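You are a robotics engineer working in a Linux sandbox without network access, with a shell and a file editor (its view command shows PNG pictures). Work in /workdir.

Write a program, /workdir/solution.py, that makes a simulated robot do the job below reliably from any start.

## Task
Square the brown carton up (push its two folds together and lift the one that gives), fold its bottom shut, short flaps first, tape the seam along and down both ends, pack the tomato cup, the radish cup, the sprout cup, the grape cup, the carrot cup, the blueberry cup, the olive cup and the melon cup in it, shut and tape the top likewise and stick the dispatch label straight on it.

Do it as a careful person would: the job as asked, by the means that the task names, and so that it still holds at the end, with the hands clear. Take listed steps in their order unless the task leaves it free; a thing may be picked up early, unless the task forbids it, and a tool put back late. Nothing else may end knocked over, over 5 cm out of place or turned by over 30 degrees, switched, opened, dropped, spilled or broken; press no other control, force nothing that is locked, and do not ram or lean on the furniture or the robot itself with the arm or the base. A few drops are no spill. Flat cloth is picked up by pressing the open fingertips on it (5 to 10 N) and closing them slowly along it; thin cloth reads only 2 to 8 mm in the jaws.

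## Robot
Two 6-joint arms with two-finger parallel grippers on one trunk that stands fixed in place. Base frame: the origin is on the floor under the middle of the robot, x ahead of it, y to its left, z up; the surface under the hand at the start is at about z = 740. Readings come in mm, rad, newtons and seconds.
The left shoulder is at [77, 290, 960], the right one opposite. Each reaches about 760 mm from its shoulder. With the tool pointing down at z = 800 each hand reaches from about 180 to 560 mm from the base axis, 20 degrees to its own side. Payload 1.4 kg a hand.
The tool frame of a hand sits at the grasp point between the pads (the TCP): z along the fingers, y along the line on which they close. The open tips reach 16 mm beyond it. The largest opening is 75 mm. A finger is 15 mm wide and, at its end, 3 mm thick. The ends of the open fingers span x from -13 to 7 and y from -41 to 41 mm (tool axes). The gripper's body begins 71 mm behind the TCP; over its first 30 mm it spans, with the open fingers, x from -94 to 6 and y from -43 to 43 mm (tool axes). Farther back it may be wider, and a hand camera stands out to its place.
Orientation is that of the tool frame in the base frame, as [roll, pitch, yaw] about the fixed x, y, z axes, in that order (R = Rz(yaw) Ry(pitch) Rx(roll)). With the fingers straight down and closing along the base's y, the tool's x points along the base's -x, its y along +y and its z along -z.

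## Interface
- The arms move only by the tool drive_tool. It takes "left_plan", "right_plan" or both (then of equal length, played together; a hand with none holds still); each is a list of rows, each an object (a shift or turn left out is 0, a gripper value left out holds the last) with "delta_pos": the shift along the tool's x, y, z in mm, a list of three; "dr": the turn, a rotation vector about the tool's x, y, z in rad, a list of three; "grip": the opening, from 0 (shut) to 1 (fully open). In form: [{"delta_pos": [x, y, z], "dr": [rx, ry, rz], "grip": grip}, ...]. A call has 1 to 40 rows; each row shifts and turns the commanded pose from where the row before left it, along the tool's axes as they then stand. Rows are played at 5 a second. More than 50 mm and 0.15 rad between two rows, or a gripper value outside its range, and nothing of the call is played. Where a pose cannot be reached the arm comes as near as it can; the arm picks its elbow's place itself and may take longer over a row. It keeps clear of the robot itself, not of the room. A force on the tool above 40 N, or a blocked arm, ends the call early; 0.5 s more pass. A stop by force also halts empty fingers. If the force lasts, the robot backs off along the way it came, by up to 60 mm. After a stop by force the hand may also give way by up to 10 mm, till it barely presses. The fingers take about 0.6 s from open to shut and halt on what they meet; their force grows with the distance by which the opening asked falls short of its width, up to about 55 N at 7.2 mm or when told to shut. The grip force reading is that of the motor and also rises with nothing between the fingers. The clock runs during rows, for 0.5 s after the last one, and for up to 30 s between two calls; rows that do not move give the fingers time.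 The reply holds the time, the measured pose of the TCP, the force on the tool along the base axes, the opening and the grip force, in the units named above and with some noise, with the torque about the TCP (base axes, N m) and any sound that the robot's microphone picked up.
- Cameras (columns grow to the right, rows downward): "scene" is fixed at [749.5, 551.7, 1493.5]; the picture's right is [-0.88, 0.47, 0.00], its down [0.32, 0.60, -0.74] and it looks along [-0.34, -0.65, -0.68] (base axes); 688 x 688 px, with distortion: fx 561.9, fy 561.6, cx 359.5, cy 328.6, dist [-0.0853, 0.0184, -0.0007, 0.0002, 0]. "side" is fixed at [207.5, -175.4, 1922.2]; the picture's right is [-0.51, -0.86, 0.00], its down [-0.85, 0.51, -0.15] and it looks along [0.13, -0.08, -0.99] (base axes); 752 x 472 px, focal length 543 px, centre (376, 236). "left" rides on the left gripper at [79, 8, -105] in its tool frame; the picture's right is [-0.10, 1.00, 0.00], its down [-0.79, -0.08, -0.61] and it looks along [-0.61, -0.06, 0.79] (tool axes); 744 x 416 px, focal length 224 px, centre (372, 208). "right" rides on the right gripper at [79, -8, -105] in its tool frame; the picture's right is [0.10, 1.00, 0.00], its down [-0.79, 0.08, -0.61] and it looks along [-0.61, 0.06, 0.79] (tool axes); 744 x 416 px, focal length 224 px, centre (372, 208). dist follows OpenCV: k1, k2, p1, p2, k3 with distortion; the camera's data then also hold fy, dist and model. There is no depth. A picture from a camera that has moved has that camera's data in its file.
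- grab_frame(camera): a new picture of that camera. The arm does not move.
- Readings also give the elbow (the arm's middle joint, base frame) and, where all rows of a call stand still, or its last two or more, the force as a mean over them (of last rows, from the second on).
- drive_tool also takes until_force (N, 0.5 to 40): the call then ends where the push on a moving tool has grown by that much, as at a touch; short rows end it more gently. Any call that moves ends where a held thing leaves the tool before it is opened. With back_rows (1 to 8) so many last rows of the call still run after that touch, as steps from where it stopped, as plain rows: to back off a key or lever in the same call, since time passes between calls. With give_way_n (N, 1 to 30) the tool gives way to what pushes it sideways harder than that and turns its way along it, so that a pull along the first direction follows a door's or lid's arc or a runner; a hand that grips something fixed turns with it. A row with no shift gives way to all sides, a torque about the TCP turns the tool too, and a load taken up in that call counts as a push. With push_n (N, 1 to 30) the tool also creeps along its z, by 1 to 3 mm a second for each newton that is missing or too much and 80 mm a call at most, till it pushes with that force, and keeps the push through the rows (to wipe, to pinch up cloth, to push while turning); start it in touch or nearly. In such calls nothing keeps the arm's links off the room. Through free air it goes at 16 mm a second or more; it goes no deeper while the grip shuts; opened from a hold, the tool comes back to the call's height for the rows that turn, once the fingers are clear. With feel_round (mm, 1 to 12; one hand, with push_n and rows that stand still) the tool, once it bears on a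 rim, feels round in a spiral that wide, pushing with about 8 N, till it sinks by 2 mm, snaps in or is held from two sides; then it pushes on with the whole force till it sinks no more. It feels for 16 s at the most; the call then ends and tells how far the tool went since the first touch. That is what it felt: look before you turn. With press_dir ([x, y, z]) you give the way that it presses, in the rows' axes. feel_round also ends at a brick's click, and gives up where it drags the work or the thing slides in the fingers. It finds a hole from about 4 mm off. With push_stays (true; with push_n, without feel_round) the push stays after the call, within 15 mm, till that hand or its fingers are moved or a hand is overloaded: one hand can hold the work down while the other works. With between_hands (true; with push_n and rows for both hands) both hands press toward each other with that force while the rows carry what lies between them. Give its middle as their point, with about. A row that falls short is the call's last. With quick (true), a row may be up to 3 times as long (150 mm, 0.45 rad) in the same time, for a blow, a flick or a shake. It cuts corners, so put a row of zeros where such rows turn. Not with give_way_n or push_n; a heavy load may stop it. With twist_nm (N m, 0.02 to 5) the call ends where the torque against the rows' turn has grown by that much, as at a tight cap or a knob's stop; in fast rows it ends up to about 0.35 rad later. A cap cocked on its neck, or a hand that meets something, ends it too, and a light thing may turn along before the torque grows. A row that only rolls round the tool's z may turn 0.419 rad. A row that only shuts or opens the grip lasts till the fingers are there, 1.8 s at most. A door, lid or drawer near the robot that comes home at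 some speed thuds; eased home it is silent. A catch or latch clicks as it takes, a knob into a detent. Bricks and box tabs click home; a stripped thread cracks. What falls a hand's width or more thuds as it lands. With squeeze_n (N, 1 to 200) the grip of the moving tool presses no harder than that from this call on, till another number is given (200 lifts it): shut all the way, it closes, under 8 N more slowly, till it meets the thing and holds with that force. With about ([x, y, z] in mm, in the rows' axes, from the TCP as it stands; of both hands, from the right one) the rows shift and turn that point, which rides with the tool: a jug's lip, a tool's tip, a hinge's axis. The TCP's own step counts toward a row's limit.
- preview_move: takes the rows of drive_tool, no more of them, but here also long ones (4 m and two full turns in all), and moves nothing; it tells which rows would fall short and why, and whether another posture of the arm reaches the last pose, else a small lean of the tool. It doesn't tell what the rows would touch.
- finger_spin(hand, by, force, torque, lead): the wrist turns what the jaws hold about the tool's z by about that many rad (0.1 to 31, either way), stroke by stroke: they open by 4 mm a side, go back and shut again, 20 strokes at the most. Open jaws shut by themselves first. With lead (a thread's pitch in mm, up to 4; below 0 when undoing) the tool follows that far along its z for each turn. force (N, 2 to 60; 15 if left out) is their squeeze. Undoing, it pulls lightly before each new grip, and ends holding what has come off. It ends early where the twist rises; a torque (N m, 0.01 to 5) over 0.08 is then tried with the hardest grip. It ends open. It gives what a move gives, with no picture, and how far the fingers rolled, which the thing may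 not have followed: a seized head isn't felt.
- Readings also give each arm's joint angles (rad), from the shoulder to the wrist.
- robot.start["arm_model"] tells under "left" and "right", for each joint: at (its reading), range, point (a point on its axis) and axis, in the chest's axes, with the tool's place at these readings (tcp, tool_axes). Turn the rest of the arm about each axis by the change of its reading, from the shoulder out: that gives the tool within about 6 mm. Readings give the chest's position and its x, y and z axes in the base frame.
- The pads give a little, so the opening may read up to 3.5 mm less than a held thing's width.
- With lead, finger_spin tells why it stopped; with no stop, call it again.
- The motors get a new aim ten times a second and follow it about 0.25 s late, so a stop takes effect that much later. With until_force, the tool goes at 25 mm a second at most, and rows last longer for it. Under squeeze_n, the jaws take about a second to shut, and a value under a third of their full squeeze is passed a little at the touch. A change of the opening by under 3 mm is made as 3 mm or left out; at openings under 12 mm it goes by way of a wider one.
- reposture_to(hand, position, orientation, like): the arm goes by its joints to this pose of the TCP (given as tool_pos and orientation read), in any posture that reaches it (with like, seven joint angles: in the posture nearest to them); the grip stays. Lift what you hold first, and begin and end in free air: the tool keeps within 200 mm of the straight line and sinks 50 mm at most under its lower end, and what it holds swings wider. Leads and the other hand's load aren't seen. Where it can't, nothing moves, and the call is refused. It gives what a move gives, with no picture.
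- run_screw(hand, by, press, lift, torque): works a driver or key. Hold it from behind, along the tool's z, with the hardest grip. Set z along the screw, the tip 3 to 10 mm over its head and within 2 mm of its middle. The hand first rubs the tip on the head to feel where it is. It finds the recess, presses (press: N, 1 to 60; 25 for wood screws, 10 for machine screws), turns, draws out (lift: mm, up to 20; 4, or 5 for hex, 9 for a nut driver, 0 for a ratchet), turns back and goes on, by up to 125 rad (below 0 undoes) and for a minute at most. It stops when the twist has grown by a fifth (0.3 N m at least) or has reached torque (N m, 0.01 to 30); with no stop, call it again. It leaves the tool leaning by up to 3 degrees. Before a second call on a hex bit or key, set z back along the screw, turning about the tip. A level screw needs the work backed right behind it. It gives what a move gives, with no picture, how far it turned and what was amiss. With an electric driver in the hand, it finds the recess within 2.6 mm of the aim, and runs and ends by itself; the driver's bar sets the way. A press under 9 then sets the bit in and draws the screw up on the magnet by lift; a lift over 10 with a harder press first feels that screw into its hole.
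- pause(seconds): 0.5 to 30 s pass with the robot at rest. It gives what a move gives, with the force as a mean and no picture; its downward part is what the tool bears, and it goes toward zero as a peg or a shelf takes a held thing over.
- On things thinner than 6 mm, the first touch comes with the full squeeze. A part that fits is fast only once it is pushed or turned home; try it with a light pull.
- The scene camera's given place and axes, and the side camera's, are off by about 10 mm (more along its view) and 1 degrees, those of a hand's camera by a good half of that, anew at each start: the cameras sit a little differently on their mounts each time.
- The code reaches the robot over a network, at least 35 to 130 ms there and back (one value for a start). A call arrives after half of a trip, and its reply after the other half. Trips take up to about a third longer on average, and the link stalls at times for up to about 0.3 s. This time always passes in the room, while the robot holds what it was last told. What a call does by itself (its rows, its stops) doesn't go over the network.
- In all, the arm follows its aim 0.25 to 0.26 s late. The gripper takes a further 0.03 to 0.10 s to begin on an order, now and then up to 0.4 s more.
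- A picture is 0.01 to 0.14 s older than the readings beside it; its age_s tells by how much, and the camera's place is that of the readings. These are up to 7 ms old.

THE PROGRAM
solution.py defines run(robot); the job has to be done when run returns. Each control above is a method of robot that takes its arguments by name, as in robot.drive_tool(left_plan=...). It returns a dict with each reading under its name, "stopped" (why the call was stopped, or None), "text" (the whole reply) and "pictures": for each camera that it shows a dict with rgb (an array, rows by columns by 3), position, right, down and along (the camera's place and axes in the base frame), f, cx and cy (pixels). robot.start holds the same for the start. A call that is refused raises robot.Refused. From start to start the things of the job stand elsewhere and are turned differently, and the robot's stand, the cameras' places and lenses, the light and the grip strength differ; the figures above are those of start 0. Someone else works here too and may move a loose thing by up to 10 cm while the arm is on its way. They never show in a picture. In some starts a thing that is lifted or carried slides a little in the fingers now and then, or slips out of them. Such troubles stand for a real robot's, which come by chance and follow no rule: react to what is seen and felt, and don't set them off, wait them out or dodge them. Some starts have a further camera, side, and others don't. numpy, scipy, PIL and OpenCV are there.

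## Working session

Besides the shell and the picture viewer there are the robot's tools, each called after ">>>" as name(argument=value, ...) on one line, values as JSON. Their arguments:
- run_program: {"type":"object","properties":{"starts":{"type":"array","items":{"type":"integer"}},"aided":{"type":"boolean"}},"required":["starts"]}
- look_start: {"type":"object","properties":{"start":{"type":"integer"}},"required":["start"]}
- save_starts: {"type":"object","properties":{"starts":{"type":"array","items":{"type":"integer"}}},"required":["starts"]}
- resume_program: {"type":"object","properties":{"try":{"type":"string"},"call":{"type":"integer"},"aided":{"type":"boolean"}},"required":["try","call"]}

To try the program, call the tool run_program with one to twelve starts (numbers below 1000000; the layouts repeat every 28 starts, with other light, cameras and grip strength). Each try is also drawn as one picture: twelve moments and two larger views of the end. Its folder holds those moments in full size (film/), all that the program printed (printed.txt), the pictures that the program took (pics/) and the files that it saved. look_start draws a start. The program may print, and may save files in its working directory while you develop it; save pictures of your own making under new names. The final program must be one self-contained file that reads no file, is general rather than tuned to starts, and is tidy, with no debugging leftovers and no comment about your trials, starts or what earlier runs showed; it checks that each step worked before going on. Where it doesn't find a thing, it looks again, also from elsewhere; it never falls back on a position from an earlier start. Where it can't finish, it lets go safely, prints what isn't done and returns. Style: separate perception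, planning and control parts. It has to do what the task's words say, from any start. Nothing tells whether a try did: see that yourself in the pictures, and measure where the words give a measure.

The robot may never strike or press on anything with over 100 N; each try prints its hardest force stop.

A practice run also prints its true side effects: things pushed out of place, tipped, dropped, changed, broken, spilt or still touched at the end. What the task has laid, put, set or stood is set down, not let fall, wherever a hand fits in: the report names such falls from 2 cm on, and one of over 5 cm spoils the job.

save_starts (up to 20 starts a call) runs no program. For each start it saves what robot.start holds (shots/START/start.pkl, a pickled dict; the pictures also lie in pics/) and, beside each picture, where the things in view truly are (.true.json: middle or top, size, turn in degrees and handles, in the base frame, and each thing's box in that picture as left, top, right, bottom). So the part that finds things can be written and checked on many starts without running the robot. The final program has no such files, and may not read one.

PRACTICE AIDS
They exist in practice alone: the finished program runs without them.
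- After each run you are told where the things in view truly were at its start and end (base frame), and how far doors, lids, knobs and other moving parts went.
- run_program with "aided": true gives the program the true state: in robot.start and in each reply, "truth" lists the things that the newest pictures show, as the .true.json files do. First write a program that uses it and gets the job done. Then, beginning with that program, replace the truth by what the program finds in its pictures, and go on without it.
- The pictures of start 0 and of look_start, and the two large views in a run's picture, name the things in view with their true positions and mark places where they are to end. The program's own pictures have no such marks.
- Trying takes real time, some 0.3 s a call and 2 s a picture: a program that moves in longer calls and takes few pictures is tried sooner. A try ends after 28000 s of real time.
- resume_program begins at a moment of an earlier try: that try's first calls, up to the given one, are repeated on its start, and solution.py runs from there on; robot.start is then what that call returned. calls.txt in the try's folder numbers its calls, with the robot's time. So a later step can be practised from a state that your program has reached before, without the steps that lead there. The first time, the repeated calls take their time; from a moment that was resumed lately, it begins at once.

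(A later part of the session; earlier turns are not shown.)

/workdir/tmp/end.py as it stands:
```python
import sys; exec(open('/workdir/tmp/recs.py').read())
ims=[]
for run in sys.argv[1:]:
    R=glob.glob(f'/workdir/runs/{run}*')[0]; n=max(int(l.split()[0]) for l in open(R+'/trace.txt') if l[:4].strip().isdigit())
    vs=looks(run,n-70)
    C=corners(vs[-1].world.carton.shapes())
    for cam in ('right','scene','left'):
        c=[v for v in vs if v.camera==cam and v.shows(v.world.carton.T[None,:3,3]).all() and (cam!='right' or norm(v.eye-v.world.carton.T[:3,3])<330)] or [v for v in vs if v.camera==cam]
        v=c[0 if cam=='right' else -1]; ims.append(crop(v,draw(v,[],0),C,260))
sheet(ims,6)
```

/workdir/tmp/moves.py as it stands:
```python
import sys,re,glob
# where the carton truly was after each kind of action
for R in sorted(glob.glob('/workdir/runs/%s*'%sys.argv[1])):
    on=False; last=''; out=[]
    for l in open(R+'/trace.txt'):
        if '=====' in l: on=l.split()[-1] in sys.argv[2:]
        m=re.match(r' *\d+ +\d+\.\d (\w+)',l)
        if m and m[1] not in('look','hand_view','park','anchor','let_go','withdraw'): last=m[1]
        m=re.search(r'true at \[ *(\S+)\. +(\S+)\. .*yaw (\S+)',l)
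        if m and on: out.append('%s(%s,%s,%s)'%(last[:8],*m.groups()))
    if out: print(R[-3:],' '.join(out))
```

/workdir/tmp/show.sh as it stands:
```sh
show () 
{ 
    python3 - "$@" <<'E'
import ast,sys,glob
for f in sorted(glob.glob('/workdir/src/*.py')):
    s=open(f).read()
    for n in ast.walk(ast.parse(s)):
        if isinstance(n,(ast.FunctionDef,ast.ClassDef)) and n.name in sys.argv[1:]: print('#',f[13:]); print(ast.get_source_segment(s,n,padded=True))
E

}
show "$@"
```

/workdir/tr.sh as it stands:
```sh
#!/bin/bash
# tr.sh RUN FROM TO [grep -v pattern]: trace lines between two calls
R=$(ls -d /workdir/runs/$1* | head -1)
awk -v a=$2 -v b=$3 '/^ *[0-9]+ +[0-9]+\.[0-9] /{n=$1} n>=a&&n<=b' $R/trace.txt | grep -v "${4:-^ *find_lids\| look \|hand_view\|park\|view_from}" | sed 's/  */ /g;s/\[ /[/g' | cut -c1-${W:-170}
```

```bash
cd /workdir && for r in runs/126_* runs/132_*; do echo -n "${r:5} "; grep -m1 -B12 "bend_past" $r/trace.txt | grep "true at" | tail -1 | sed -E 's/.*(skew [0-9]+).*/\1/' | tr '\n' ' ';  grep "bend_past" $r/trace.txt | grep " R\[" | sed -n 2p | sed -E 's/.*(e\[.*)o7.*/\1/'; done; for s in 313 326 332; do python3 tmp/moves.py $( [ $s = 313 ] && echo 126 || echo 132)_start$s seal_top; done
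```

```text
126_start310 skew 45 e[ 0  0 -1] a0 F[ 4 -4 -1] 
126_start312 skew 46 e[ 0 -1 -4] a1 F[ 4 -4 -2] 
126_start313 skew 45 e[0 1 0] a0 F[ 4 -5 -1] 
126_start314 skew 44 e[-1  1 -3] a1 F[ 4 -3 -1] 
126_start315 skew 42 e[ 0 -1 -2] a0 F[ 5 -4  1] 
126_start316 skew 45 e[-1 -1  0] a0 F[-1  1 -1] 
126_start317 skew 46 e[0 0 0] a0 F[ 4 -5 -3] 
126_start318 skew 43 e[ 0 -3  0] a0 F[ 3 -3 -1] 
126_start319 skew 44 e[-1  0  0] a0 F[ 4 -5 -1] 
126_start320 skew 46 e[ 0 -1  0] a0 F[ 3 -4  0] 
126_start321 skew 44 e[ 1 -2 -1] a0 F[ 2 -3 -1] 
126_start322 skew 43 e[-1 -1 -1] a0 F[ 5 -6 -1] 
132_start323 skew 43 e[ 0 -2  0] a0 F[ 3 -4 -1] 
132_start324 skew 45 e[0 1 1] a0 F[-1  0  1] 
132_start325 skew 45 e[ 1 -1 -2] a0 F[ 5 -4 -1] 
132_start326 skew 47 e[0 0 0] a0 F[ 5 -3 -2] 
132_start327 skew 42 e[1 0 2] a0 F[ 4 -5 -2] 
132_start328 skew 45 e[ 0 -1  1] a1 F[ 4 -3 -1] 
132_start329 skew 43 e[0 1 0] a0 F[ 2 -2  0] 
132_start330 skew 28 e[  7 -14  -3] a5 F[  3 -10   2] 
132_start331 skew 44 e[-2 -1  0] a0 F[ 6 -4 -2] 
132_start332 skew 45 e[ 0 -1 -1] a0 F[ 2 -1  0] 
132_start333 skew 28 e[ 3 -8 -2] a2 F[ 2 -8  0] 
132_start334 skew 44 e[1 0 1] a1 F[ 4 -5 -2] 
313 slide(430,-72,-85) crease_s(430,-72,-85) crease_f(419,-75,-84) hold_lon(424,-78,-84) leave_gu(424,-79,-84) come_off(416,-73,-20) come_off(423,-79,-83) hold_lon(430,-82,-83) leave_gu(430,-82,-84)
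326 slide(427,-75,-85) crease_s(427,-75,-85) crease_f(417,-76,-84) hold_lon(427,-82,-85) leave_gu(427,-82,-85) come_off(434,-81,-21) come_off(423,-81,-82) hold_lon(430,-86,-82) leave_gu(430,-87,-83)
332 slide(431,-79,-85) crease_s(430,-79,-85) crease_f(423,-83,-86) hold_lon(428,-88,-85) leave_gu(431,-90,-86) come_off(430,-82,-18) come_off(419,-81,-82) hold_lon(428,-86,-83) leave_gu(428,-86,-83)
```

```bash
cd /workdir && cat src/76_taping.py src/56_tape_moves.py; bash tmp/show.sh next_shove plan_steering
```

```text
# ======================================================= control: taping

class Taping:
    """Lays a strip up the right wall and along the seam, while the left hand holds the carton."""

    def __init__(self, arms, eyes):
        self.arms, self.eyes, self.world = arms, eyes, arms.world
        self.grip, self.bias = TAPING_GRIP, np.zeros(3)

    def aim(self, face, s, slope, force=0.0, off=0.0):
        touch = tape_touch(self.world.carton, self.grip, face, s, slope, off)
        return shifted(touch.pressing(self.arms.kin["right"], force), self.bias)

    def miss(self, face, s, slope, force=0.0, off=0.0):
        """What the roller lacks of a station."""
        roller = apply(self.arms.read("right") @ inv(self.grip), ROLLER)
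        return tape_touch(self.world.carton, self.grip, face, s, slope, off).place - roller

    def roll(self, *stations, step=5.0):
        """Takes the roller through the stations, and steers it back to the seam."""
        self.arms.move("right", *[self.aim(*station) for station in stations], step=step, swing=0.06)
        across = self.world.carton.T[:3, 1]
        self.bias += across * np.clip(0.6 * self.miss(*stations[-1]) @ across, -6, 6)

    def start_strip(self):
        self.bias = np.zeros(3)
        depth, slope = (70, 115) if self.world.carton.T[2, 3] > TABLE + 100 else (65, 107)
        self.arms.travel("right", self.aim("right", depth - 8, slope, 0, 30), pace=0.6)
        self.roll(("right", depth, slope, 0, 12), ("right", depth, slope, 0, 4), step=8)
        if self.eyes.gun_has_slid():
            self.roll(("right", depth - 30, slope, 0, 50), step=10)
            raise Slip("the tape gun has slid in the fingers")
        self.roll(("right", depth, slope, 6), step=8)
        self.roll(("right", 35, 111, 6))
        heard = self.arms.heard
        self.roll(("right", 3, 115, 6))
        if "rip" not in heard + self.arms.heard:
            self.roll(("right", 0, 115, 0, 50), step=10)
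            raise Trouble("the tape does not come off its roll")
        self.roll(("right", -2, 115), step=6)
        self.roll(("right edge", 30, 115, 0, 6), ("top", 135, 115, 0, 8))
        self.roll(("top", 115, 115, 0, 6), ("top", 115, 115, 1))
        self.roll(("top", 113, 115, 8))
        self.roll(("top", 90, 105, 8))
        self.roll(("top", 60, 85, 9))

    def lay_strip(self, whole):
        """Up the right wall and onto the top, or along the whole of it. The left hand gives way as the gun comes."""
        arms, stations = self.arms, ((0, 70), (-50, 62), (-85, 57), (-112, 55)) if whole else ((45, 80),)
        self.start_strip()
        lifted = shifted(arms.read("left"), Z * 15)
        arms.move("left", lifted, shifted(lifted, Z * 35 - self.world.carton.T[:3, 0] * 150), step=12)
        arms.park("left")
        for station in stations:
            self.roll(("top", *station, 9), step=6)
        self.cut(*stations[-1])

    def cut(self, x, slope):
        """Lifts the gun till the tape parts."""
        for off in (8, 55, 95, 120):
            self.roll(("top", x, slope + (92 - slope) * min(1, off / 95), 0, off), step=10)
            if "snap" in self.arms.heard and off > 50:
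                break


# ======================================================== planning: the tape's way

def tape_touch(carton, grip, face, s, slope, off=0.0):
    """The gun's roller on the carton: `s` mm down the right wall, `s` degrees round its edge, or at x = s on the top.
    The gun's handle leads, and rises from the level by `slope` degrees."""
    top, end = HALF_HEIGHT + BOARD / 2, HALF_LENGTH + BOARD
    spot, normal = {"right": (vec(end, 0, top - s), X), "right edge": (vec(end, 0, top), X * cosd(s) + Z * sind(s)),
                    "top": (vec(s, 0, top), Z)}[face]
    u, v = X * cosd(slope) - Z * sind(slope), X * sind(slope) + Z * cosd(slope)
    G = carton.T @ tool_at(spot + normal * (ROLLER_RADIUS + off), np.column_stack([u, v, cross(u, v)]), ROLLER)
    return Touch(G @ grip, apply(G, ROLLER), -carton.T[:3, :3] @ normal, None)
# 54_carton_moves.py
def next_shove(carton, goal):
    """The pose to which the standing carton is pushed next on its way to the goal, and for each hand the wall and
    the end of it. Fingers slide on the walls, so each kind of shove leaves one way of moving out."""
    swing, aside = yaw_to(carton.T, goal), (goal[:3, 3] - carton.T[:3, 3]) @ carton.T[:3, 0]
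    if abs(swing) > 25:
        walls = {hand: max(SIDES, key=lambda side: carton.but(goal).wall(side)[0][1, 1] * SIDE[hand]) for hand in HANDS}
        return goal, {hand: (walls[hand], -np.sign(swing)) for hand in HANDS}
    if abs(aside) > 15:
        return shifted(carton.T, carton.T[:3, 0] * aside), {hand: (hand, 0) for hand in HANDS}
    ahead = {hand: apply(inv(carton.T) @ goal, -X * SIDE[hand] * HALF_LENGTH)[1] > 0 for hand in HANDS}
    return shifted(goal, -goal[:3, 0] * aside), {hand: ("near", SIDE[hand]) if ahead[hand] else ("far", -SIDE[hand]) for hand in HANDS}
# 54_carton_moves.py
def plan_steering(kins, carton, room, goal, spots):
    """The touches by which the hands, each at its spot on a wall, push the standing carton to the goal."""
    far, angle = gap(carton.T, carton.but(goal).set_down().T)
    path = [carton.but(blend(carton.T, goal, s)).set_down() for s in np.linspace(0, 1, 3 if far + 140 * angle < 70 else 7)]
    tested = [0, len(path) // 3, 2 * len(path) // 3, len(path) - 1]
    bodies = {k: Room(path[k].groups()) for k in tested}

    def pushes(hand, p, stages):
        return {k: wall_push(path[k], *spots[hand], *(p[:3] + (p[3:] - p[:3]) * k / (len(path) - 1))) for k in stages}

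    def trouble(hand, p):
        balls, values = hand_balls(hand, 0), []
        for k, (touch, off) in pushes(hand, p, bodies).items():
            T = touch.off(25 if k in (0, len(path) - 1) else 0)
            values += [strain(kins[hand], T, room, balls, want=35)[0], (off - 6) / 16,
                       1 - bodies[k].clearance(placed(touch.T, balls[len(FINGERS):])) / 25,
                       1.5 - bodies[k].clearance(placed(touch.off(25), balls)) / 10]
        return max(values) + 0.5 * np.mean(np.maximum(values, 0)) + norm(p[:3] - p[3:]) / 600

    def best(hand):
        seeds = [(-SIDE[hand] * head, lean, roll) * 2 for head in (0, 30, 60, 90, 120) for lean in (15, 40, 70) for roll in (-60, 0, 60)]
        p, _ = minimise(lambda p: trouble(hand, p), seeds, (15, 8, 20) * 2, rounds=20)
        return [touch for touch, _ in pushes(hand, p, range(len(path))).values()]

    return list(zip(*map(best, HANDS)))
```

```bash
cd /workdir && grep -n "true at\|=====" runs/132_start332/trace.txt | tail -8 | cut -c1-150; python3 tmp/end.py 132_start332 132_start326 126_start313
```

```text
1147:            true at [428. -86. 790.] yaw -83 pitch 0 roll 0 skew 90 up [90, 90, 89, 89] low [94, 93, 88, 89]
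1195:            true at [428. -86. 790.] yaw -83 pitch 0 roll 0 skew 90 up [90, 90, 90, 89] low [94, 93, 88, 89]
1199:      ===== gun_back
1220:      ===== label
1252:            true at [ 445. -244.  790.] yaw -91 pitch 0 roll -0 skew 90 up [90, 90, 90, 89] low [94, 93, 88, 89]
1254:            true at [ 445. -244.  790.] yaw -91 pitch 0 roll -0 skew 90 up [90, 90, 90, 89] low [94, 93, 88, 89]
1256:            true at [ 445. -244.  790.] yaw -91 pitch 0 roll -0 skew 90 up [90, 90, 90, 89] low [94, 93, 88, 89]
1258:            true at [ 445. -244.  790.] yaw -91 pitch 0 roll -0 skew 90 up [90, 90, 90, 89] low [94, 93, 88, 89]
```

View /workdir/tmp/m.png

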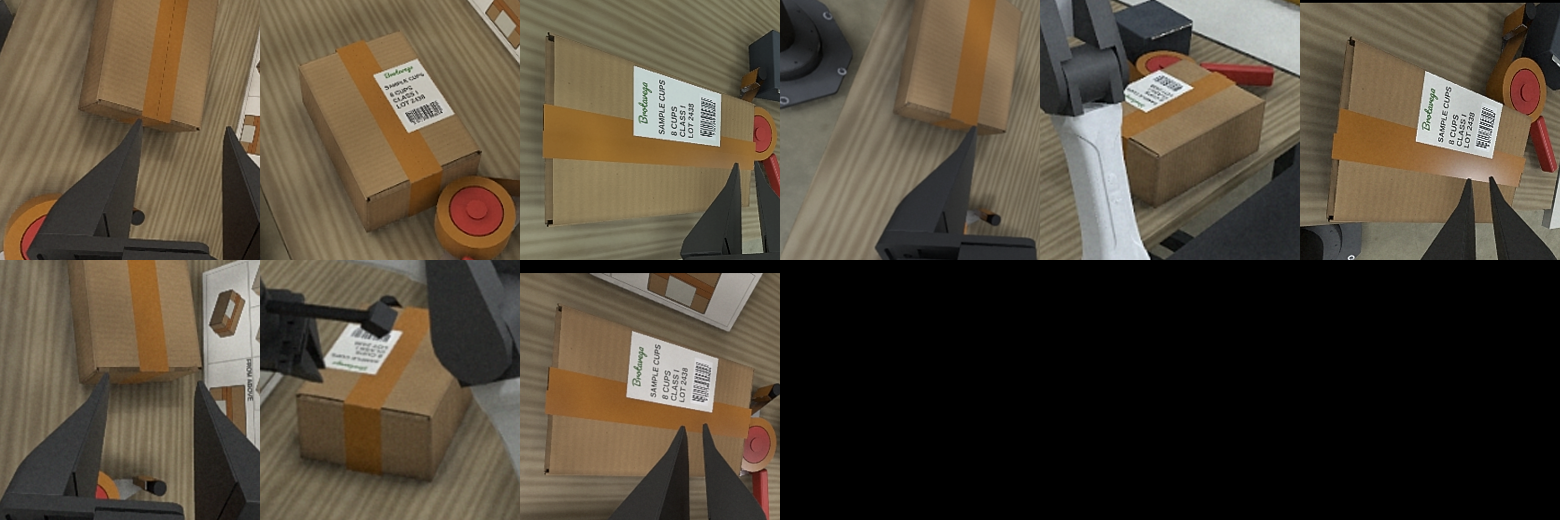

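```bash
cd /workdir && sed -n 1220,1252p runs/132_start332/trace.txt | cut -c1-130 | sed -E 's/ +/ /g'; cat src/78_labelling.py src/58_label_moves.py; for r in runs/126_* runs/132_*; do echo -n "${r:5} "; grep -B6 "===== gun_back" $r/trace.txt | grep "true at" | tail -1 | sed -E 's/.*true at (\[.*\] yaw [-0-9]+).*/\1/' | tr '\n' ' '; grep "true at" $r/trace.txt | tail -1 | sed -E 's/.*true at (\[.*\] yaw [-0-9]+).*/\1/'; done
```

```text
 ===== label
931 1884.1 park:2225 L[131 562 988] e[1 1 3] a0 F[1 4 2] o34.1 
932 1889.9 hand_view:2294 R[ 581 -466 925] e[-1 0 0] a1 F[-3 0 0] o51.7 
933 1889.9 look right rw=90 rtf=89 ftf=89 btf=90 ([514.0, -76.0, 790.0], -83.0, 90)
 find_label [ 616. -502. 815.] -83 err [-1.7 0.2 0. ] -0.6
934 1891.2 take:3088 R[ 580 -466 924] e[-1 -1 -1] a0 F[-1 0 0] o33.8 
935 1897.4 take:3088 R[ 526 -509 825] e[ 0 -2 1] a1 F[1 0 2] o33.8 
936 1898.2 take:3089 R[ 525 -507 824] e[ 0 -1 0] a1 F[ 0 -1 3] o33.8 
937 1899.6 take:3090 R[ 561 -502 826] e[1 0 2] a0 F[-5 3 4] o33.8 
938 1901.0 take:3091 R[ 563 -503 829] e[ 2 -1 4] a1 F[-3 1 3] o0.3 
939 1906.6 take:3092 R[ 584 -500 939] e[-1 0 -2] a0 F[-1 0 -4] o0.3 
940 1911.0 lay:3100 R[ 472 -115 961] e[-1 -1 0] a0 F[ 4 -1 1] o0.3 
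941 1912.8 lay:3102 R[ 472 -115 920] e[-1 -1 1] a0 F[1 0 1] o0.3 
942 1913.6 lay:3103 R[ 473 -114 918] e[-1 0 0] a0 F[-8 2 0] o0.3 
943 1917.6 lay:3105 R[ 476 -136 855] e[-1 0 0] a1 F[-6 2 2] o0.3 
944 1918.6 lay:3107 L[130 562 988] e[1 1 3] a0 F[0 1 0] o12.0 
945 1924.5 lay:3107 L[459 -39 895] e[-3 1 0] a0 F[-1 0 1] o12.0 
946 1928.5 lay:3108 L[466 -71 855] e[14 -8 18] a5 F[-3 3 8] o12.0 
947 1929.8 lay:3109 R[ 475 -136 859] e[-1 1 0] a1 F[ 6 -1 -2] o8.6 
948 1933.0 lay:3110 R[ 480 -175 900] e[-1 1 0] a0 F[ 7 -2 0] o8.6 
949 1937.2 park:2225 R[ 131 -558 986] e[1 3 1] a0 F[-1 1 0] o8.6 
950 1945.9 rub_down:3115 L[ 507 -102 853] e[23 3 21] a6 F[-3 11 10] o11.4 
951 1950.9 rub_down:3115 L[ 434 -101 835] e[ 3 10 1] a2 F[-4 8 3] o11.7 
952 1952.3 rub_down:3116 L[ 446 -126 914] e[1 0 0] a0 F[-3 4 -2] o12.0 
953 1955.1 hand_view:2294 L[ 392 97 1008] e[ 1 0 -2] a1 F[ 0 0 -3] o12.0 
954 1955.1 look left lw=90 ltf=89 btf=89 ftf=89 bw=89 rw=90 rtf=89 
955 1955.1 look scene lw=90 ltf=89 btf=89 ftf=89 bw=89 rw=90 rtf=89 ([532.0, -246.0, 790.0], -91.0, 90)
956 1955.1 look side lw=90 ltf=89 btf=89 ftf=89 bw=89 rw=90 rtf=89 ([532.0, -246.0, 790.0], -91.0, 90)
 find_lids 
 find_lids 
 find_lids 
 fit_carton 0.24 at [446. -63. 793.] yaw -90 pitch 0 roll 0 skew 94 up [88, 88, 90, 90] low [94, 93, 88, 89]
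 true at [ 445. -244. 790.] yaw -91 pitch 0 roll -0 skew 90 up [90, 90, 90, 89] low [94, 93, 88, 89]


# ====================================================== control: labelling

class Labelling:
    """Peels the label off its feeder, lays it on the carton and rubs it down."""

    def __init__(self, arms, eyes):
        self.arms, self.eyes, self.world = arms, eyes, arms.world

    def take(self, L, slant, pitch):
        arms, grip = self.arms, label_grip(L, slant, pitch, 3.5)
        ready = shifted(grip, -L[:3, 1] * 35)
        arms.travel("right", ready, grip=34)
        arms.settle("right", ready)
        arms.move("right", shifted(arms.aim["right"], L[:3, 1] * 35), step=10)
        arms.grip("right", 0, 3, squeeze_n=200)
        arms.move("right", *[label_grip(L, slant, pitch, angle) for angle in (10, 20, 30, 40)],
                  shifted(label_grip(L, slant, pitch, 40), Z * 55), step=6)

    def lay(self, spot, slant, pitch):
        """The free end touches first. The left hand holds it down while the right one lets go."""
        arms, kin = self.arms, self.arms.kin["left"]
        above, low = label_grip(spot, slant, pitch, pitch + 13), label_grip(spot, slant, pitch, 5)
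        arms.load["right"] = Load("label", balls=np.array([[-5, -10, 65, 42.0]]))
        arms.travel("right", shifted(above, Z * 50), pace=0.7)
        arms.load["right"] = NO_LOAD
        arms.move("right", shifted(above, Z * 8), step=8)
        arms.settle("right", shifted(above, Z * 8), vec(-5, 0, 8))
        bias = arms.aim["right"][:3, 3] - shifted(above, Z * 8)[:3, 3]
        arms.move("right", *[shifted(label_grip(spot, slant, pitch, angle), 0.5 * bias) for angle in np.linspace(pitch + 13, 5, 6)], step=5)
        first = wiping(spot, 0, 35)
        arms.travel("left", first.off(40), grip=first.opening)
        arms.move("left", first.T, *[wiping(spot, 0, y).pressing(kin, 6) for y in (35, 48, 0)], step=8)
        arms.move("right", shifted(low, Z * 4), grip=9)
        arms.move("right", *[shifted(low, Z * up - spot[:3, 1] * back) for back, up in ((12, 4), (35, 9), (40, 45))], step=6)

    def rub_down(self, spot):
        arms, kin = self.arms, self.arms.kin["left"]
        strokes = [(x, y * way) for x, way in zip((0, 14, 27, -14, -27), itertools.cycle((1, -1))) for y in (48, -48)]
        arms.move("left", *[wiping(spot, x, y).pressing(kin, 7) for x, y in [(0, -48)] + strokes], step=12)
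        arms.move("left", wiping(spot, *strokes[-1]).off(60))


# =========================================================== planning: the label

def label_grip(L, slant, pitch, angle):
    """The pads on the near end of a label, which they have lifted by `angle` about its far end."""
    R = turn(L[:3, 0], -pitch) @ axes_zy(L[:3, 1] * cosd(slant) + L[:3, 0] * sind(slant), Z)
    reach = 2 * LABEL_HALF[1] - 8
    return tool_at(apply(L, [0, LABEL_HALF[1] - reach * cosd(angle), reach * sind(angle)]), R, vec(-5, 0, 8))


def label_spot(carton):
    """Where the leaflet has the label: lengthwise in the middle of one long flap."""
    return carton.T @ pose(turn(Z, 90), [0, 47, HALF_HEIGHT + BOARD / 2])


def plan_label(kin, room, L, spot):
    """The slant at which the hand holds the label, and its pitch at the feeder and on the carton."""
    balls, plans = close_hand("right", 20), []

    def trouble(place, slant, pitch):
        low = label_grip(place, slant, pitch, 5)
        poses = shifted(low, Z * 8 - place[:3, 1] * 35), low, shifted(label_grip(place, slant, pitch, 45), Z * 30)
        return max(strain(kin, T, room, balls, list(range(132)), 10)[0] for T in poses) + abs(pitch - 25) / 60

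    for slant in (0, 8, 16, 25):
        (take, first), (lay, last) = (min((trouble(place, slant, pitch), pitch) for pitch in pitches)
                                      for place, pitches in ((L, (15, 20, 25, 30, 35, 40)), (spot, (25, 30, 35))))
        plans.append((max(take, lay) + slant / 100, slant, first, last))
    return min(plans)[1:]


def wiping(spot, x, y):
    """The left fingers on the label, at so flat an angle that they slide over it."""
    place = apply(spot, [x, y, 0])
    return Touch(tool_at(place, down(place, -35, 48)[:3, :3], vec(2, 0, 16)), place, -Z, 12.0)
126_start310 [429. -87. 790.] yaw -83 [429. -85. 790.] yaw -83
126_start312 [425. -87. 790.] yaw -83 [424. -87. 790.] yaw -83
126_start313 [430. -82. 790.] yaw -84 [ 427. -242.  790.] yaw -92
126_start314 [422. -88. 790.] yaw -81 [422. -82. 790.] yaw -81
126_start315 [439. -93. 790.] yaw -85 [440. -94. 790.] yaw -85
126_start316 [436. -87. 790.] yaw -86 [435. -85. 790.] yaw -86
126_start317 [551. -76. 874.] yaw -90
126_start318 [354. 190. 859.] yaw -89
126_start319 [429. -84. 790.] yaw -83 [428. -83. 790.] yaw -83
126_start320 [427. -86. 790.] yaw -83 [427. -86. 790.] yaw -83
126_start321 [428. -88. 790.] yaw -84 [409.   8. 790.] yaw -77
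126_start322 [431. -86. 790.] yaw -83 [431. -79. 790.] yaw -82
132_start323 [433. -85. 790.] yaw -84 [433. -84. 790.] yaw -84
132_start324 [427. -86. 790.] yaw -84 [427. -85. 790.] yaw -83
132_start325 [438. -80. 790.] yaw -86 [438. -81. 790.] yaw -86
132_start326 [430. -87. 790.] yaw -83 [ 408. -251.  790.] yaw -95
132_start327 [433. -85. 790.] yaw -83 [435. -84. 790.] yaw -83
132_start328 [431. -86. 790.] yaw -83 [431. -85. 790.] yaw -83
132_start329 [438. -82. 790.] yaw -87 [439. -82. 790.] yaw -87
132_start330 [402.  29. 790.] yaw -95
132_start331 [426. -88. 790.] yaw -83 [428. -91. 790.] yaw -83
132_start332 [428. -86. 790.] yaw -83 [ 445. -244.  790.] yaw -91
132_start333 [429. -88. 790.] yaw -83 [428. -88. 790.] yaw -83
132_start334 [424. -86. 790.] yaw -82 [424. -84. 790.] yaw -82
```

```bash
cd /workdir; for r in 126_start313 126_start321 132_start326 132_start323 132_start324 132_start327; do grep "lay:3108\|lay:30\|rub_down" runs/$r/trace.txt | grep " L\[" | tail -4 | cut -c1-130 | sed -E 's/ +/ /g' | cut -d' ' -f1,3- | tr '\n' '|'; echo; done; bash tmp/show.sh Touch wall_push flat_press; grep -n "LONG_FLAP_KEYS =" -A3 src/54*
```

```text
919 lay:3039 L[462 -56 852] e[ 9 4 13] a3 F[-6 8 9] o11.8 |923 rub_down:3046 L[490 -96 840] e[6 6 6] a2 F[-5 8 1] o12.0 |924 rub_down:3046 L[ 437 -101 840] e[6 7 5] a1 F[-4 7 3] o11.8 |925 rub_down:3047 L[ 449 -120 918] e[3 2 2] a0 F[-1 2 -2] o12.0 |
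939 lay:3039 L[468 -80 853] e[ 17 -15 17] a5 F[-4 5 7] o11.9 |943 rub_down:3046 L[ 499 -125 852] e[ 18 -17 20] a5 F[-4 6 7] o11.9 |944 rub_down:3046 L[ 441 -123 844] e[ 12 -11 10] a3 F[-4 6 3] o11.9 |945 rub_down:3047 L[ 448 -130 911] e[ 5 -3 -4] a1 F[ 0 -2 -4] o11.9 |
895 lay:3108 L[476 -61 855] e[19 1 15] a5 F[-3 10 10] o11.5 |899 rub_down:3115 L[ 493 -100 836] e[5 4 2] a2 F[-6 10 1] o11.7 |900 rub_down:3115 L[ 438 -111 837] e[2 0 1] a1 F[-5 9 0] o12.0 |901 rub_down:3116 L[ 450 -128 917] e[ 1 -3 -1] a0 F[ 5 -6 0] o12.0 |
911 lay:3108 L[467 -71 854] e[10 -9 17] a5 F[-3 5 7] o12.2 |915 rub_down:3115 L[ 500 -118 853] e[ 13 -14 21] a6 F[-5 5 7] o12.2 |916 rub_down:3115 L[ 447 -122 854] e[ 12 -13 21] a6 F[ 0 -1 8] o12.2 |917 rub_down:3116 L[ 450 -122 913] e[ 0 2 -2] a0 F[-4 3 -2] o12.2 |
949 lay:3108 L[457 -73 852] e[ 7 -10 13] a4 F[-4 4 4] o12.0 |953 rub_down:3115 L[ 489 -117 851] e[ 9 -11 17] a5 F[-5 6 6] o12.0 |954 rub_down:3115 L[ 435 -121 850] e[ 7 -10 15] a4 F[-3 5 6] o12.0 |955 rub_down:3116 L[ 441 -127 915] e[-1 0 -1] a1 F[-1 2 -4] o12.0 |
954 lay:3108 L[471 -71 852] e[ 12 -10 16] a5 F[-2 3 7] o11.9 |958 rub_down:3115 L[ 503 -114 851] e[ 14 -11 20] a5 F[-4 5 6] o11.9 |959 rub_down:3115 L[ 449 -120 851] e[ 13 -11 19] a5 F[-4 4 8] o11.9 |960 rub_down:3116 L[ 452 -122 912] e[ 1 1 -2] a0 F[-2 1 -2] o11.9 |
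# 54_carton_moves.py
class Touch:
    """A hand's pose on the work: the place where it touches, the way in which it pushes, and its opening."""

    def __init__(self, T, place, push, opening):
        self.T, self.place, self.push, self.opening = T, place, push, opening

    def pressing(self, kin, force):
        return kin.loaded(self.T, self.push * force, self.place)

    def off(self, distance):
        return shifted(self.T, -self.push * distance)
# 54_carton_moves.py
def wall_push(carton, side, end, head, lean, roll):
    """The shut fingers on a wall, toward one of its ends; their side may meet its upper edge. Also gives how far
    their tip then is from where they touch, across the wall and along it."""
    W, half = carton.wall(side)
    spot = vec(end * (half - 24), BOARD / 2, HALF_HEIGHT - 22)
    T = tool_at(apply(W, spot), down(W[:3, 3], head, lean)[:3, :3] @ turn(Z, roll), TIP)
    points = apply(inv(W) @ T, np.vstack([FINGER_EDGES, FINGER_EDGES * [1, -1, 1]]))
    nearest = min(points[points[:, 2] < HALF_HEIGHT + 3], key=lambda point: point[1])
    off = flat(spot - nearest) * [0.5, 1, 0]
    return Touch(shifted(T, W[:3, :3] @ off), apply(W, nearest + off), -W[:3, 1], 0.0), norm(off)
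# 54_carton_moves.py
def flat_press(carton, side, angle, slope, up=0.0, along=-65.0, opening=34.0):
    """The back of the left hand's lower finger on a long flap's edge, sloping toward the way of folding."""
    push = -Z * cosd(slope) - carton.wall(side)[0][:3, 1] * sind(slope)
    way = heading(bearing(carton.T[:3, 0]) + 52)
    R = axes_zy(unit(way - push * (way @ push)) * cosd(18) + push * sind(18), -push)
    place = apply(carton.flap(side, angle), [0, BOARD / 2, FLAP]) + carton.T[:3, 0] * along + Z * up
    return Touch(tool_at(place, R, vec(-13.5, -opening / 2 - 17, -26)), place, push, opening)
267:LONG_FLAP_KEYS = {"near": [(0, 16, 3), (8, 16, 8), (20, 15, 10), (35, 12, 9), (50, 8, 8), (65, 2, 8), (78, -4, 8), (90, -6, 10)],
268-                  "far": [(0, 18, 3), (8, 18, 8), (20, 17, 10), (35, 15, 9), (50, 12, 8), (65, 7, 11), (78, 3, 15), (90, 0, 18)]}
269-
270-
```

```bash
cd /workdir && W=200 ./tr.sh 132_start333 896 916 | grep -v "true at"; for r in runs/126_* runs/132_*; do echo -n "${r:5} "; grep " take:" $r/trace.txt | sed -n 4,6p | sed -E 's/.*(e\[[^]]*\]) a[0-9]+ (F\[[^]]*\]).*/\1\2/' | tr -s ' ' | tr '\n' ' '; echo; done; grep -B3 -A6 "out of the right" runs/132_start334/trace.txt | cut -c1-160 | head -30
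```

```text
 find_gun [259. -371. 769.] 10 err [-1.1 0.9 0. ] 0.0
 ===== label
 find_label [409. -473. 815.] -90 err [-0.6 2.3 0. ] 0.0
900 1788.3 take:3088 R[377 -519 895] e[-3 0 -4] a0 F[-3 4 -1] o33.8 
901 1790.8 take:3088 R[317 -465 823] e[-3 2 -3] a0 F[1 -4 -2] o33.8 
902 1791.6 take:3089 R[319 -466 825] e[-4 3 -4] a0 F[0 -2 -3] o33.8 
903 1793.0 take:3090 R[354 -465 824] e[-4 3 -5] a0 F[-3 2 2] o33.8 
904 1794.0 take:3091 R[356 -465 828] e[-2 3 -1] a2 F[0 0 2] o0.0 stopped in row 2 (right hand): the force on the tool passed its limit at 40 N (t
905 1799.4 take:3092 R[379 -466 942] e[-1 1 -1] a0 F[0 0 -2] o0.0 
906 1803.5 lay:3100 R[471 -118 959] e[-1 -1 -1] a0 F[5 -2 1] o0.0 
907 1804.3 anchor right
908 1806.1 lay:3102 R[472 -116 920] e[0 0 2] a0 F[2 -1 1] o0.0 
909 1806.9 lay:3103 R[472 -117 919] e[0 0 2] a0 F[0 -2 2] o0.0 
910 1810.8 lay:3105 R[474 -139 854] e[-1 0 1] a1 F[0 0 3] o0.0 
911 1811.8 lay:3107 L[125 558 982] e[-5 -3 -3] a1 F[0 -1 -1] o12.1 
912 1817.7 lay:3107 L[458 -43 898] e[-3 -1 5] a1 F[0 1 3] o12.1 
913 1821.7 lay:3108 L[460 -76 854] e[8 -11 18] a4 F[-4 4 6] o12.1 
914 1822.9 lay:3109 R[473 -138 856] e[-2 0 -2] a0 F[3 -1 -2] o10.1 
915 1826.1 lay:3110 R[478 -178 896] e[-1 0 -3] a1 F[0 1 -2] o10.1 
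126_start310 e[-1 -1 -4]F[ 0 0 -4] e[-1 0 0]F[-3 1 0] e[ 0 0 -1]F[-1 2 5] 
126_start312 e[-4 -1 1]F[-3 3 4] e[-2 -2 3]F[-1 1 2] e[-2 0 -3]F[ 1 -1 -3] 
126_start313 e[3 1 8]F[-1 -3 1] e[3 1 1]F[ 0 -1 -3] 
126_start314 e[ 0 1 -4]F[-1 1 -2] e[-2 1 -1]F[-3 5 2] e[0 1 2]F[-3 -5 0] 
126_start315 e[-2 -2 -3]F[ 0 -1 -4] e[-1 -3 1]F[-3 1 5] e[ 1 -2 4]F[-2 -1 2] 
126_start316 e[-2 -1 2]F[-3 3 2] e[ 0 -1 4]F[-1 1 3] e[-3 -1 -2]F[-1 0 -3] 
126_start317 
126_start318 
126_start319 e[ 0 -1 2]F[-2 1 3] e[2 0 5]F[-2 1 4] e[-1 1 -2]F[ 0 -1 -4] 
126_start320 e[ 0 -2 2]F[-4 3 4] e[ 1 -2 2]F[-1 2 3] e[-2 -2 -2]F[ 1 0 -2] 
126_start321 e[-2 0 1]F[-2 1 2] e[-2 0 1]F[0 2 0] e[-2 0 1]F[-3 1 2] 
126_start322 e[-1 -1 4]F[-2 3 1] e[-2 -2 6]F[-2 3 2] e[ 0 -1 9]F[-2 0 4] 
132_start323 e[ 8 2 14]F[-5 0 9] e[2 2 0]F[ 1 -2 -2] 
132_start324 e[ 1 4 -1]F[-2 3 2] e[2 3 1]F[-2 0 4] e[ 1 3 -4]F[ 1 0 -4] 
132_start325 e[-1 6 -3]F[ 0 -3 -2] e[1 7 3]F[-2 4 2] e[ 1 5 -3]F[ 0 0 -3] 
132_start326 e[ 3 -2 4]F[-5 -1 3] e[ 2 -2 -2]F[-2 0 -3] 
132_start327 e[-1 -1 -3]F[0 2 0] e[-1 -1 -4]F[ 1 -2 -3] e[-1 -1 0]F[-4 5 3] 
132_start328 e[ 7 -4 12]F[-1 -1 6] e[ 0 -1 0]F[-1 0 -3] 
132_start329 e[0 3 2]F[-2 1 3] e[2 2 7]F[-3 1 2] e[1 2 1]F[ 0 0 -4] 
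132_start330 
132_start331 e[0 4 4]F[-2 1 2] e[-1 5 4]F[-2 3 2] e[1 4 9]F[ 2 -3 1] 
132_start332 e[1 0 2]F[-5 3 4] e[ 2 -1 4]F[-3 1 3] e[-1 0 -2]F[-1 0 -4] 
132_start333 e[-4 3 -5]F[-3 2 2] e[-2 3 -1]F[0 0 2] e[-1 1 -1]F[ 0 0 -2] 
132_start334 e[-2 -1 5]F[-1 1 3] e[ 0 -1 9]F[-3 1 2] e[-3 0 4]F[ 1 0 -4] 
270 540.1 hand_view:2294   R[ 275 -491  953] e[-1 -1  2] a1 F[-1  2  0] o13.9 
271 540.1 look right lbf=96 bbf=89 fbf=90 bw=87 lw=92 ([325.0, -94.0, 874.0], -90.0, 90)
      find_gun [ 244. -478.  769.] 19
      ?? lift_gun:2700 right [ 281. -465.  879.] j5 -0.00 robot/b21 57 arm 323: a pose is out of the right arm's reach
272 544.7 withdraw:2218    L[ 442  -33 1020] e[-1 -2 -1] a1 F[-2  2 -1] o33.8 
273 550.8 hand_view:2294   L[ 300  149 1129] e[-2 -1 -2] a1 F[ 1 -1 -1] o33.8 
274 550.8 look left lbf=96 lw=91 fbf=53 ([323.0, -95.0, 874.0], -90.0, 90)
275 557.9 hand_view:2294   R[ 313 -239 1138] e[ 0 -3  2] a0 F[ 0 -1 -4] o13.9 
276 557.9 look right fbf=53 rbf=88 rw=91 bbf=52 lbf=96 ([323.0, -95.0, 874.0], -90.0, 90)
277 557.9 look scene fbf=53 rbf=88 rw=91 bbf=52 lbf=96 ([323.0, -95.0, 874.0], -90.0, 90)
```

```bash
cd /workdir && cat src/60_arms.py
```

```text
# ================================================================= control

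def between(start, poses, step, swing):
    """Evenly spaced poses from the start through the given ones."""
    out = []
    for goal in poses:
        far, angle = gap(start, goal)
        count = max(1, math.ceil(far / step - 1e-6), math.ceil(angle / swing - 1e-6))
        out += [blend(start, goal, (k + 1) / count) for k in range(count)]
        start = goal
    return out


class Arms:
    """Both arms and the cameras. All poses that go in and out are true ones, in the base frame."""

    def __init__(self, robot, world):
        self.robot, self.world, self.state = robot, world, robot.start
        self.nominal = {hand: Kinematics(robot.start, hand) for hand in HANDS}
        self.calibration = Calibration(self.nominal)
        self.command = {hand: self.reading(hand) for hand in HANDS}
        self.aim, self.heard, self.adrift = {}, "", set()
        self.load = dict.fromkeys(HANDS, NO_LOAD)
        self.recalibrated()

    @property
    def kin(self):
        return self.calibration.kin

    def recalibrated(self):
        self.aim = {hand: self.true_pose(hand, self.command[hand]) for hand in HANDS}

    def reading(self, hand):
        R = Rotation.from_euler("xyz", self.state[hand + "_orientation"]).as_matrix()
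        return pose(R, self.state[hand + "_tool_pos"])

    def motor_angles(self, hand, reading):
        q, rough = self.nominal[hand].inverse(reading), np.array(self.state[hand + "_joint angles"])[Kinematics.USED]
        return rough if q is None or norm(q - rough) > 2.5 else q

    def load_on(self, hand, q):
        """The torques that the held thing's weight puts on the joints."""
        kin, load = self.nominal[hand], self.load[hand]
        return kin.torques(q, -Z * load.weight, apply(kin.forward(q), load.centre)) if load.weight else np.zeros(6)

    def sag(self, hand, q):
        return self.kin[hand].flex * (self.nominal[hand].weight_on(q) + self.load_on(hand, q))

    def bent_joints(self, hand, reading):
        q = self.motor_angles(hand, reading)
        return q + self.sag(hand, q)

    def true_pose(self, hand, reading):
        return self.kin[hand].forward(self.bent_joints(hand, reading))

    def to_command(self, hand, T):
        q = self.kin[hand].inverse(T)
        if q is None:
            return self.command[hand] @ inv(self.aim[hand]) @ T
        return self.nominal[hand].forward(q - self.sag(hand, q) - self.load_on(hand, q) / Kinematics.STIFFNESS)

    def joints(self, hand):
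        return self.bent_joints(hand, self.reading(hand))

    def read(self, hand):
        return self.true_pose(hand, self.reading(hand))

    def force(self, hand):
        return np.array(self.state[hand + "_ft_force"], float)

    def opening(self, hand):
        return float(self.state[hand + "_opening"])

    def tool_balls(self, hand, opening=None):
        return np.vstack([hand_balls(hand, self.opening(hand) if opening is None else opening), self.load[hand].balls])

    def balls(self, hand):
        return arm_balls(self.kin[hand], self.joints(hand), self.tool_balls(hand))

    def room(self, hand):
        """All that this hand has to keep clear of, with the other arm where it is now."""
        return Room(self.world.groups(), self.balls(OTHER[hand]))

    def look(self, camera):
        """A new picture, or None where the robot lacks that camera."""
        if camera not in self.robot.start["pictures"]:
            return None
        reply = self.robot.grab_frame(camera=camera)
        self.state = {**self.state, **reply}
        view = View(camera, reply["pictures"][camera])
        if camera in HANDS:
            view.joints = self.motor_angles(camera, self.reading(camera))
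            view.torques = self.nominal[camera].weight_on(view.joints) + self.load_on(camera, view.joints)
            view.mount = inv(self.reading(camera)) @ view.given
        self.calibration.correct(view)
        balls = np.vstack([self.balls(hand) for hand in HANDS])
        view.robot = balls[np.linalg.norm(balls[:, :3] - view.eye, axis=1) > 50]
        return view

    def pause(self, seconds):
        self.state = {**self.state, **self.robot.pause(seconds=seconds)}

    def row_to(self, hand, T):
        command = self.to_command(hand, T)
        step = inv(self.command[hand]) @ command
        far, angle = gap(np.eye(4), step)
        step = blend(np.eye(4), step, min(1.0, 49 / max(far, 1), 0.148 / max(angle, 0.01)))
        self.aim[hand], self.command[hand] = T, self.command[hand] @ step
        return {"delta_pos": step[:3, 3].tolist(), "dr": rotvec_of(step[:3, :3]).tolist()}

    def drive(self, paths, grips, options):
        """One call of the robot. Gives the number of rows played, and why it ended early or None."""
        plans, moving = {}, [hand for hand, path in paths.items() if gap(self.aim[hand], path[-1])[0] > 0.1]
        for hand, path in paths.items():
            plans[hand + "_plan"] = rows = [self.row_to(hand, T) for T in path]
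            if grips.get(hand) is not None:
                rows[0]["grip"] = min(1.0, max(0.0, grips[hand] / FULL_OPENING))
        self.state = self.robot.drive_tool(**plans, **options)
        text, why, played = self.state["text"], self.state["stopped"], len(rows)
        self.heard += " ".join(line for line in text.split("\n") if line.startswith("heard"))
        if why:
            self.resync(*[hand for hand in HANDS if hand in paths or hand + " hand" in why])
            return int(np.clip(int(re.search(r"\d+|$", why).group() or played), 1, played)), why
        self.resync(*[hand for hand in moving if hand + " hand out of reach" in text])
        return played, "out of reach" if "out of reach" in text else None

    def play(self, paths, grips=None, **options):
        """Plays poses, one a row, for one hand or both. Gives None, or why the move ended early. The robot also stops
        where a finger merely loses touch; then the move goes on."""
        self.heard, aims, alarms = "", dict(self.aim), 0
        while any(paths.values()):
            count = max(map(len, paths.values()))
            paths = {hand: path + path[-1:] * (count - len(path)) for hand, path in paths.items()}
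            played, why = self.drive({hand: path[:40] for hand, path in paths.items()}, grips or {}, options)
            if why and "left the tool" not in why:
                return why
            if why:
                hand, alarms = "left" if "left hand" in why else "right", alarms + 1
                self.check_hold(hand, 1.0)
                paths = {h: path + path[-1:] * (2 if alarms < 6 else 0) for h, path in {hand: [aims[hand]] * count, **paths}.items()}
            paths = {hand: path[played:] for hand, path in paths.items()}
        for hand in HANDS:
            self.check_hold(hand)
        return None

    def check_hold(self, hand, wait=0.0):
        load = self.load[hand]
        if load.width and wait:
            self.pause(wait)
        if self.opening(hand) < load.width - 0.01 and load.width:
            self.load[hand] = NO_LOAD
            self.world.dropped(load.name, self.read(hand) @ load.frame)
            raise Slip("the %s has slipped out of the %s hand" % (load.name, hand))

    def resync(self, *hands):
        """After a stop, the robot's command is where its tool stands."""
        for hand in hands:
            self.command[hand], self.aim[hand] = self.reading(hand), self.read(hand)
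            self.adrift.add(hand)

    def anchor(self, hand):
        """In free air, tells the robot outright where the hand is meant to be, as rows only tell it by how much to move."""
        command = self.command[hand]
        try:
            self.state = self.robot.reposture_to(hand=hand, position=command[:3, 3].tolist(), like=self.state[hand + "_joint angles"],
                                                 orientation=Rotation.from_matrix(command[:3, :3]).as_euler("xyz").tolist())
            self.adrift.discard(hand)
        except self.robot.Refused:
            pass

    def follow(self, paths, grips, **options):
        """Like play, for moves that have to go through. A hand may fall short, but not run into something."""
        why = self.play(paths, grips, **options)
        if why and why != "out of reach":
            raise Trouble(why.split(";")[0])

    def move(self, hand, *poses, step=25.0, swing=0.11, grip=None, **options):
        self.follow({hand: between(self.aim[hand], poses, step, swing)}, {hand: grip}, **options)

    def both(self, pairs, step=25.0, swing=0.11, grips=None, **options):
        """Moves both hands in step through pairs of poses (left, right)."""
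        paths, last = {hand: [] for hand in HANDS}, [self.aim[hand] for hand in HANDS]
        for pair in pairs:
            count = max(len(between(a, [b], step, swing)) for a, b in zip(last, pair))
            for hand, a, b in zip(HANDS, last, pair):
                paths[hand] += [blend(a, b, (k + 1) / count) for k in range(count)]
            last = pair
        self.follow(paths, grips, **options)

    def grip(self, hand, opening, rows=1, **options):
        self.play({hand: [self.aim[hand]] * rows}, {hand: opening}, **options)

    def let_go(self, hand, opening):
        self.load[hand] = NO_LOAD
        self.move(hand, self.aim[hand])
        self.grip(hand, opening, 2)

    def withdraw(self, hand):
        """Takes an empty hand off whatever it touches: backward from what it has held, else the clearest way."""
        here, room = self.read(hand), self.room(hand)
        ways = [-here[:3, 2], unit(Z - here[:3, 2]), Z]
        if self.load[hand].name or 1.2 < self.opening(hand) < 6:
            self.let_go(hand, self.opening(hand) + 15)
            ways = ways[:1]
        balls = self.balls(hand)
        if room.clearance(balls) < 25:
            way = max(ways, key=lambda way: sum(room.clearance(balls[:len(self.tool_balls(hand))] + np.append(way * far, 0)) for far in (15, 40)))
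            self.move(hand, here, shifted(here, way * 40), shifted(here, way * 55 + Z * 35), step=12)

    def park(self, hand):
        """Takes an arm to its own side, out of the way of the other and of the cameras."""
        head = 75 * SIDE[hand]
        place = down(flat(self.kin[hand].base) + heading(head) * 270 + Z * 985, head, 12)
        if gap(self.aim[hand], place)[0] > 20:
            self.travel(hand, place)

    def settle(self, hand, goal, point=TIP, within=1.5, tries=3):
        """Makes up for the arm's friction and sag, till a point of the free hand is where the goal has it."""
        for _ in range(tries):
            miss = apply(goal, point) - apply(self.read(hand), point)
            if norm(miss) < within or norm(miss) > 25:
                break
            self.move(hand, shifted(self.aim[hand], 0.85 * miss))

    def travel(self, hand, goal, grip=None, room=None, pace=1.0):
        """Goes to a pose by a clear way; the fingers go to the given opening (mm) meanwhile."""
        kin = self.kin[hand]
        target = kin.inverse(goal)
        if kin.margin(target) < 0:
            raise Trouble("a pose is out of the %s arm's reach" % hand)
        if grip is not None and grip < self.opening(hand) - 10:
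            self.grip(hand, grip)
        balls = self.tool_balls(hand, max(self.opening(hand), grip or 0))
        room = room or self.room(hand)
        if room.clearance(arm_balls(kin, target, balls)) < 0:
            raise Trouble("something is in the %s arm's way" % hand)
        for attempt in range(3):
            start = kin.inverse(self.aim[hand])
            start = self.joints(hand) if start is None else start
            way = PathPlanner(kin, room, balls, attempt).plan(start, target)
            if way is None:
                break
            rows, last, before = [], self.aim[hand], self.aim[hand]
            for a, b in zip(way, way[1:]):
                for s in np.linspace(0, 1, 2 + int(np.abs(b - a).max() / 0.012))[1:]:
                    T = kin.forward(a + (b - a) * s)
                    far, angle = gap(last, T)
                    if far > 36 * pace or angle > 0.125:
                        rows.append(before)
                        last = before
                    before = T
            rows = [self.aim[hand]] + between(self.aim[hand], rows + [goal], 44, 0.14)
            why = self.play({hand: rows[1:]}, {hand: grip})
            misses = [far + 200 * angle for far, angle in (gap(self.read(hand), T) for T in rows)]
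            if why is None and misses[-1] < 35:
                astray = hand in self.adrift or gap(self.read(hand), goal)[0] > 9
                return self.anchor(hand) if astray else None
            self.resync(hand)
            at = int(np.argmin(misses))
            self.play({hand: between(self.aim[hand], rows[max(0, at - 4):max(1, at)][::-1], 25, 0.11)})
            room = room.plus(**{"hitch %d" % attempt: [drum(pose(None, rows[min(at + 1, len(rows) - 1)][:3, 3]), 5, 5)]})
        raise Trouble("no clear way for the %s arm" % hand)
```

```bash
cd /workdir && for r in 132_start330 132_start329; do grep "squeeze:\| pop:" runs/$r/trace.txt | tail -10 | sed -E 's/ +/ /g; s/ o0\.[0-9]//g; s/ a[0-9]+ / /g' | cut -d' ' -f1,4- ; echo; done
```

```text
102 L[381 193 756] e[-12 34 -5] F[ 2 11 4] R[ 411 -206 843] e[ 1 -27 -7] F[ 5 -9 2] 
103 L[380 191 756] e[-13 43 -4] F[-6 19 10] R[ 409 -187 871] e[ -1 -20 -4] F[ 2 -8 2] 
104 L[389 119 772] e[-4 9 -4] F[ 3 2 -4] R[ 409 -185 898] e[-1 -5 -1] F[ 2 -2 -2] 
105 L[394 78 774] e[-1 6 -3] F[-6 4 1] R[ 410 -189 915] e[ 0 -1 1] F[ 6 0 -1] 
106 L[397 42 771] e[ 1 5 -4] F[-4 6 2] R[ 409 -197 918] e[-1 -5 -1] F[ 4 -2 0] 
107 L[395 46 769] e[ 0 4 -4] F[1 2 0] R[ 407 -161 915] e[-2 -7 3] F[-5 -4 0] 
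108 L[392 51 765] e[ 0 -1 0] F[3 0 0] R[ 410 -231 925] e[-4 12 15] F[-4 1 8] 
109 L[392 51 764] e[ 0 -1 0] F[ 0 -1 1] R[ 409 -284 914] e[-9 20 30] F[ 1 -7 29] 
110 L[390 54 763] e[-2 2 -1] F[-2 4 0] R[ 420 -356 838] e[-2 -7 3] F[-1 -1 4] 
111 R[ 424 -401 885] e[-2 -2 1] F[ 0 1 -1] 

115 L[434 190 755] e[-3 31 -4] F[-6 10 4] R[ 431 -209 841] e[ -2 -30 -9] F[ 2 -10 2] 
116 L[434 187 755] e[-4 39 -4] F[ 6 15 10] R[ 431 -189 870] e[ -3 -24 -5] F[ 0 -9 3] 
117 L[434 118 769] e[-1 8 -7] F[-2 3 -3] R[ 433 -184 896] e[ 0 -5 -3] F[ 5 0 -2] 
118 L[435 79 772] e[ 0 7 -3] F[-5 4 -1] R[ 432 -189 912] e[-1 -2 -2] F[ 1 -1 -2] 
119 L[435 45 770] e[ 1 8 -4] F[-6 5 1] R[ 430 -194 916] e[-2 -3 -2] F[ 2 -1 -2] 
120 L[435 48 769] e[ 2 6 -3] F[2 2 1] R[ 430 -162 912] e[-4 -9 -1] F[-3 -4 1] 
121 L[432 52 765] e[ 0 -1 0] F[ 3 -1 -2] R[ 431 -244 909] e[-1 -1 -1] F[-3 1 1] 
122 L[432 52 765] e[ 0 -1 0] F[ 2 -1 0] R[ 432 -304 886] e[0 1 2] F[-2 1 -1] 
123 L[432 52 765] e[ 0 -1 0] F[2 0 0] R[ 431 -348 834] e[-1 1 0] F[-5 2 1] 
124 R[ 433 -397 881] e[ 1 2 -3] F[ 0 0 -3] 
```

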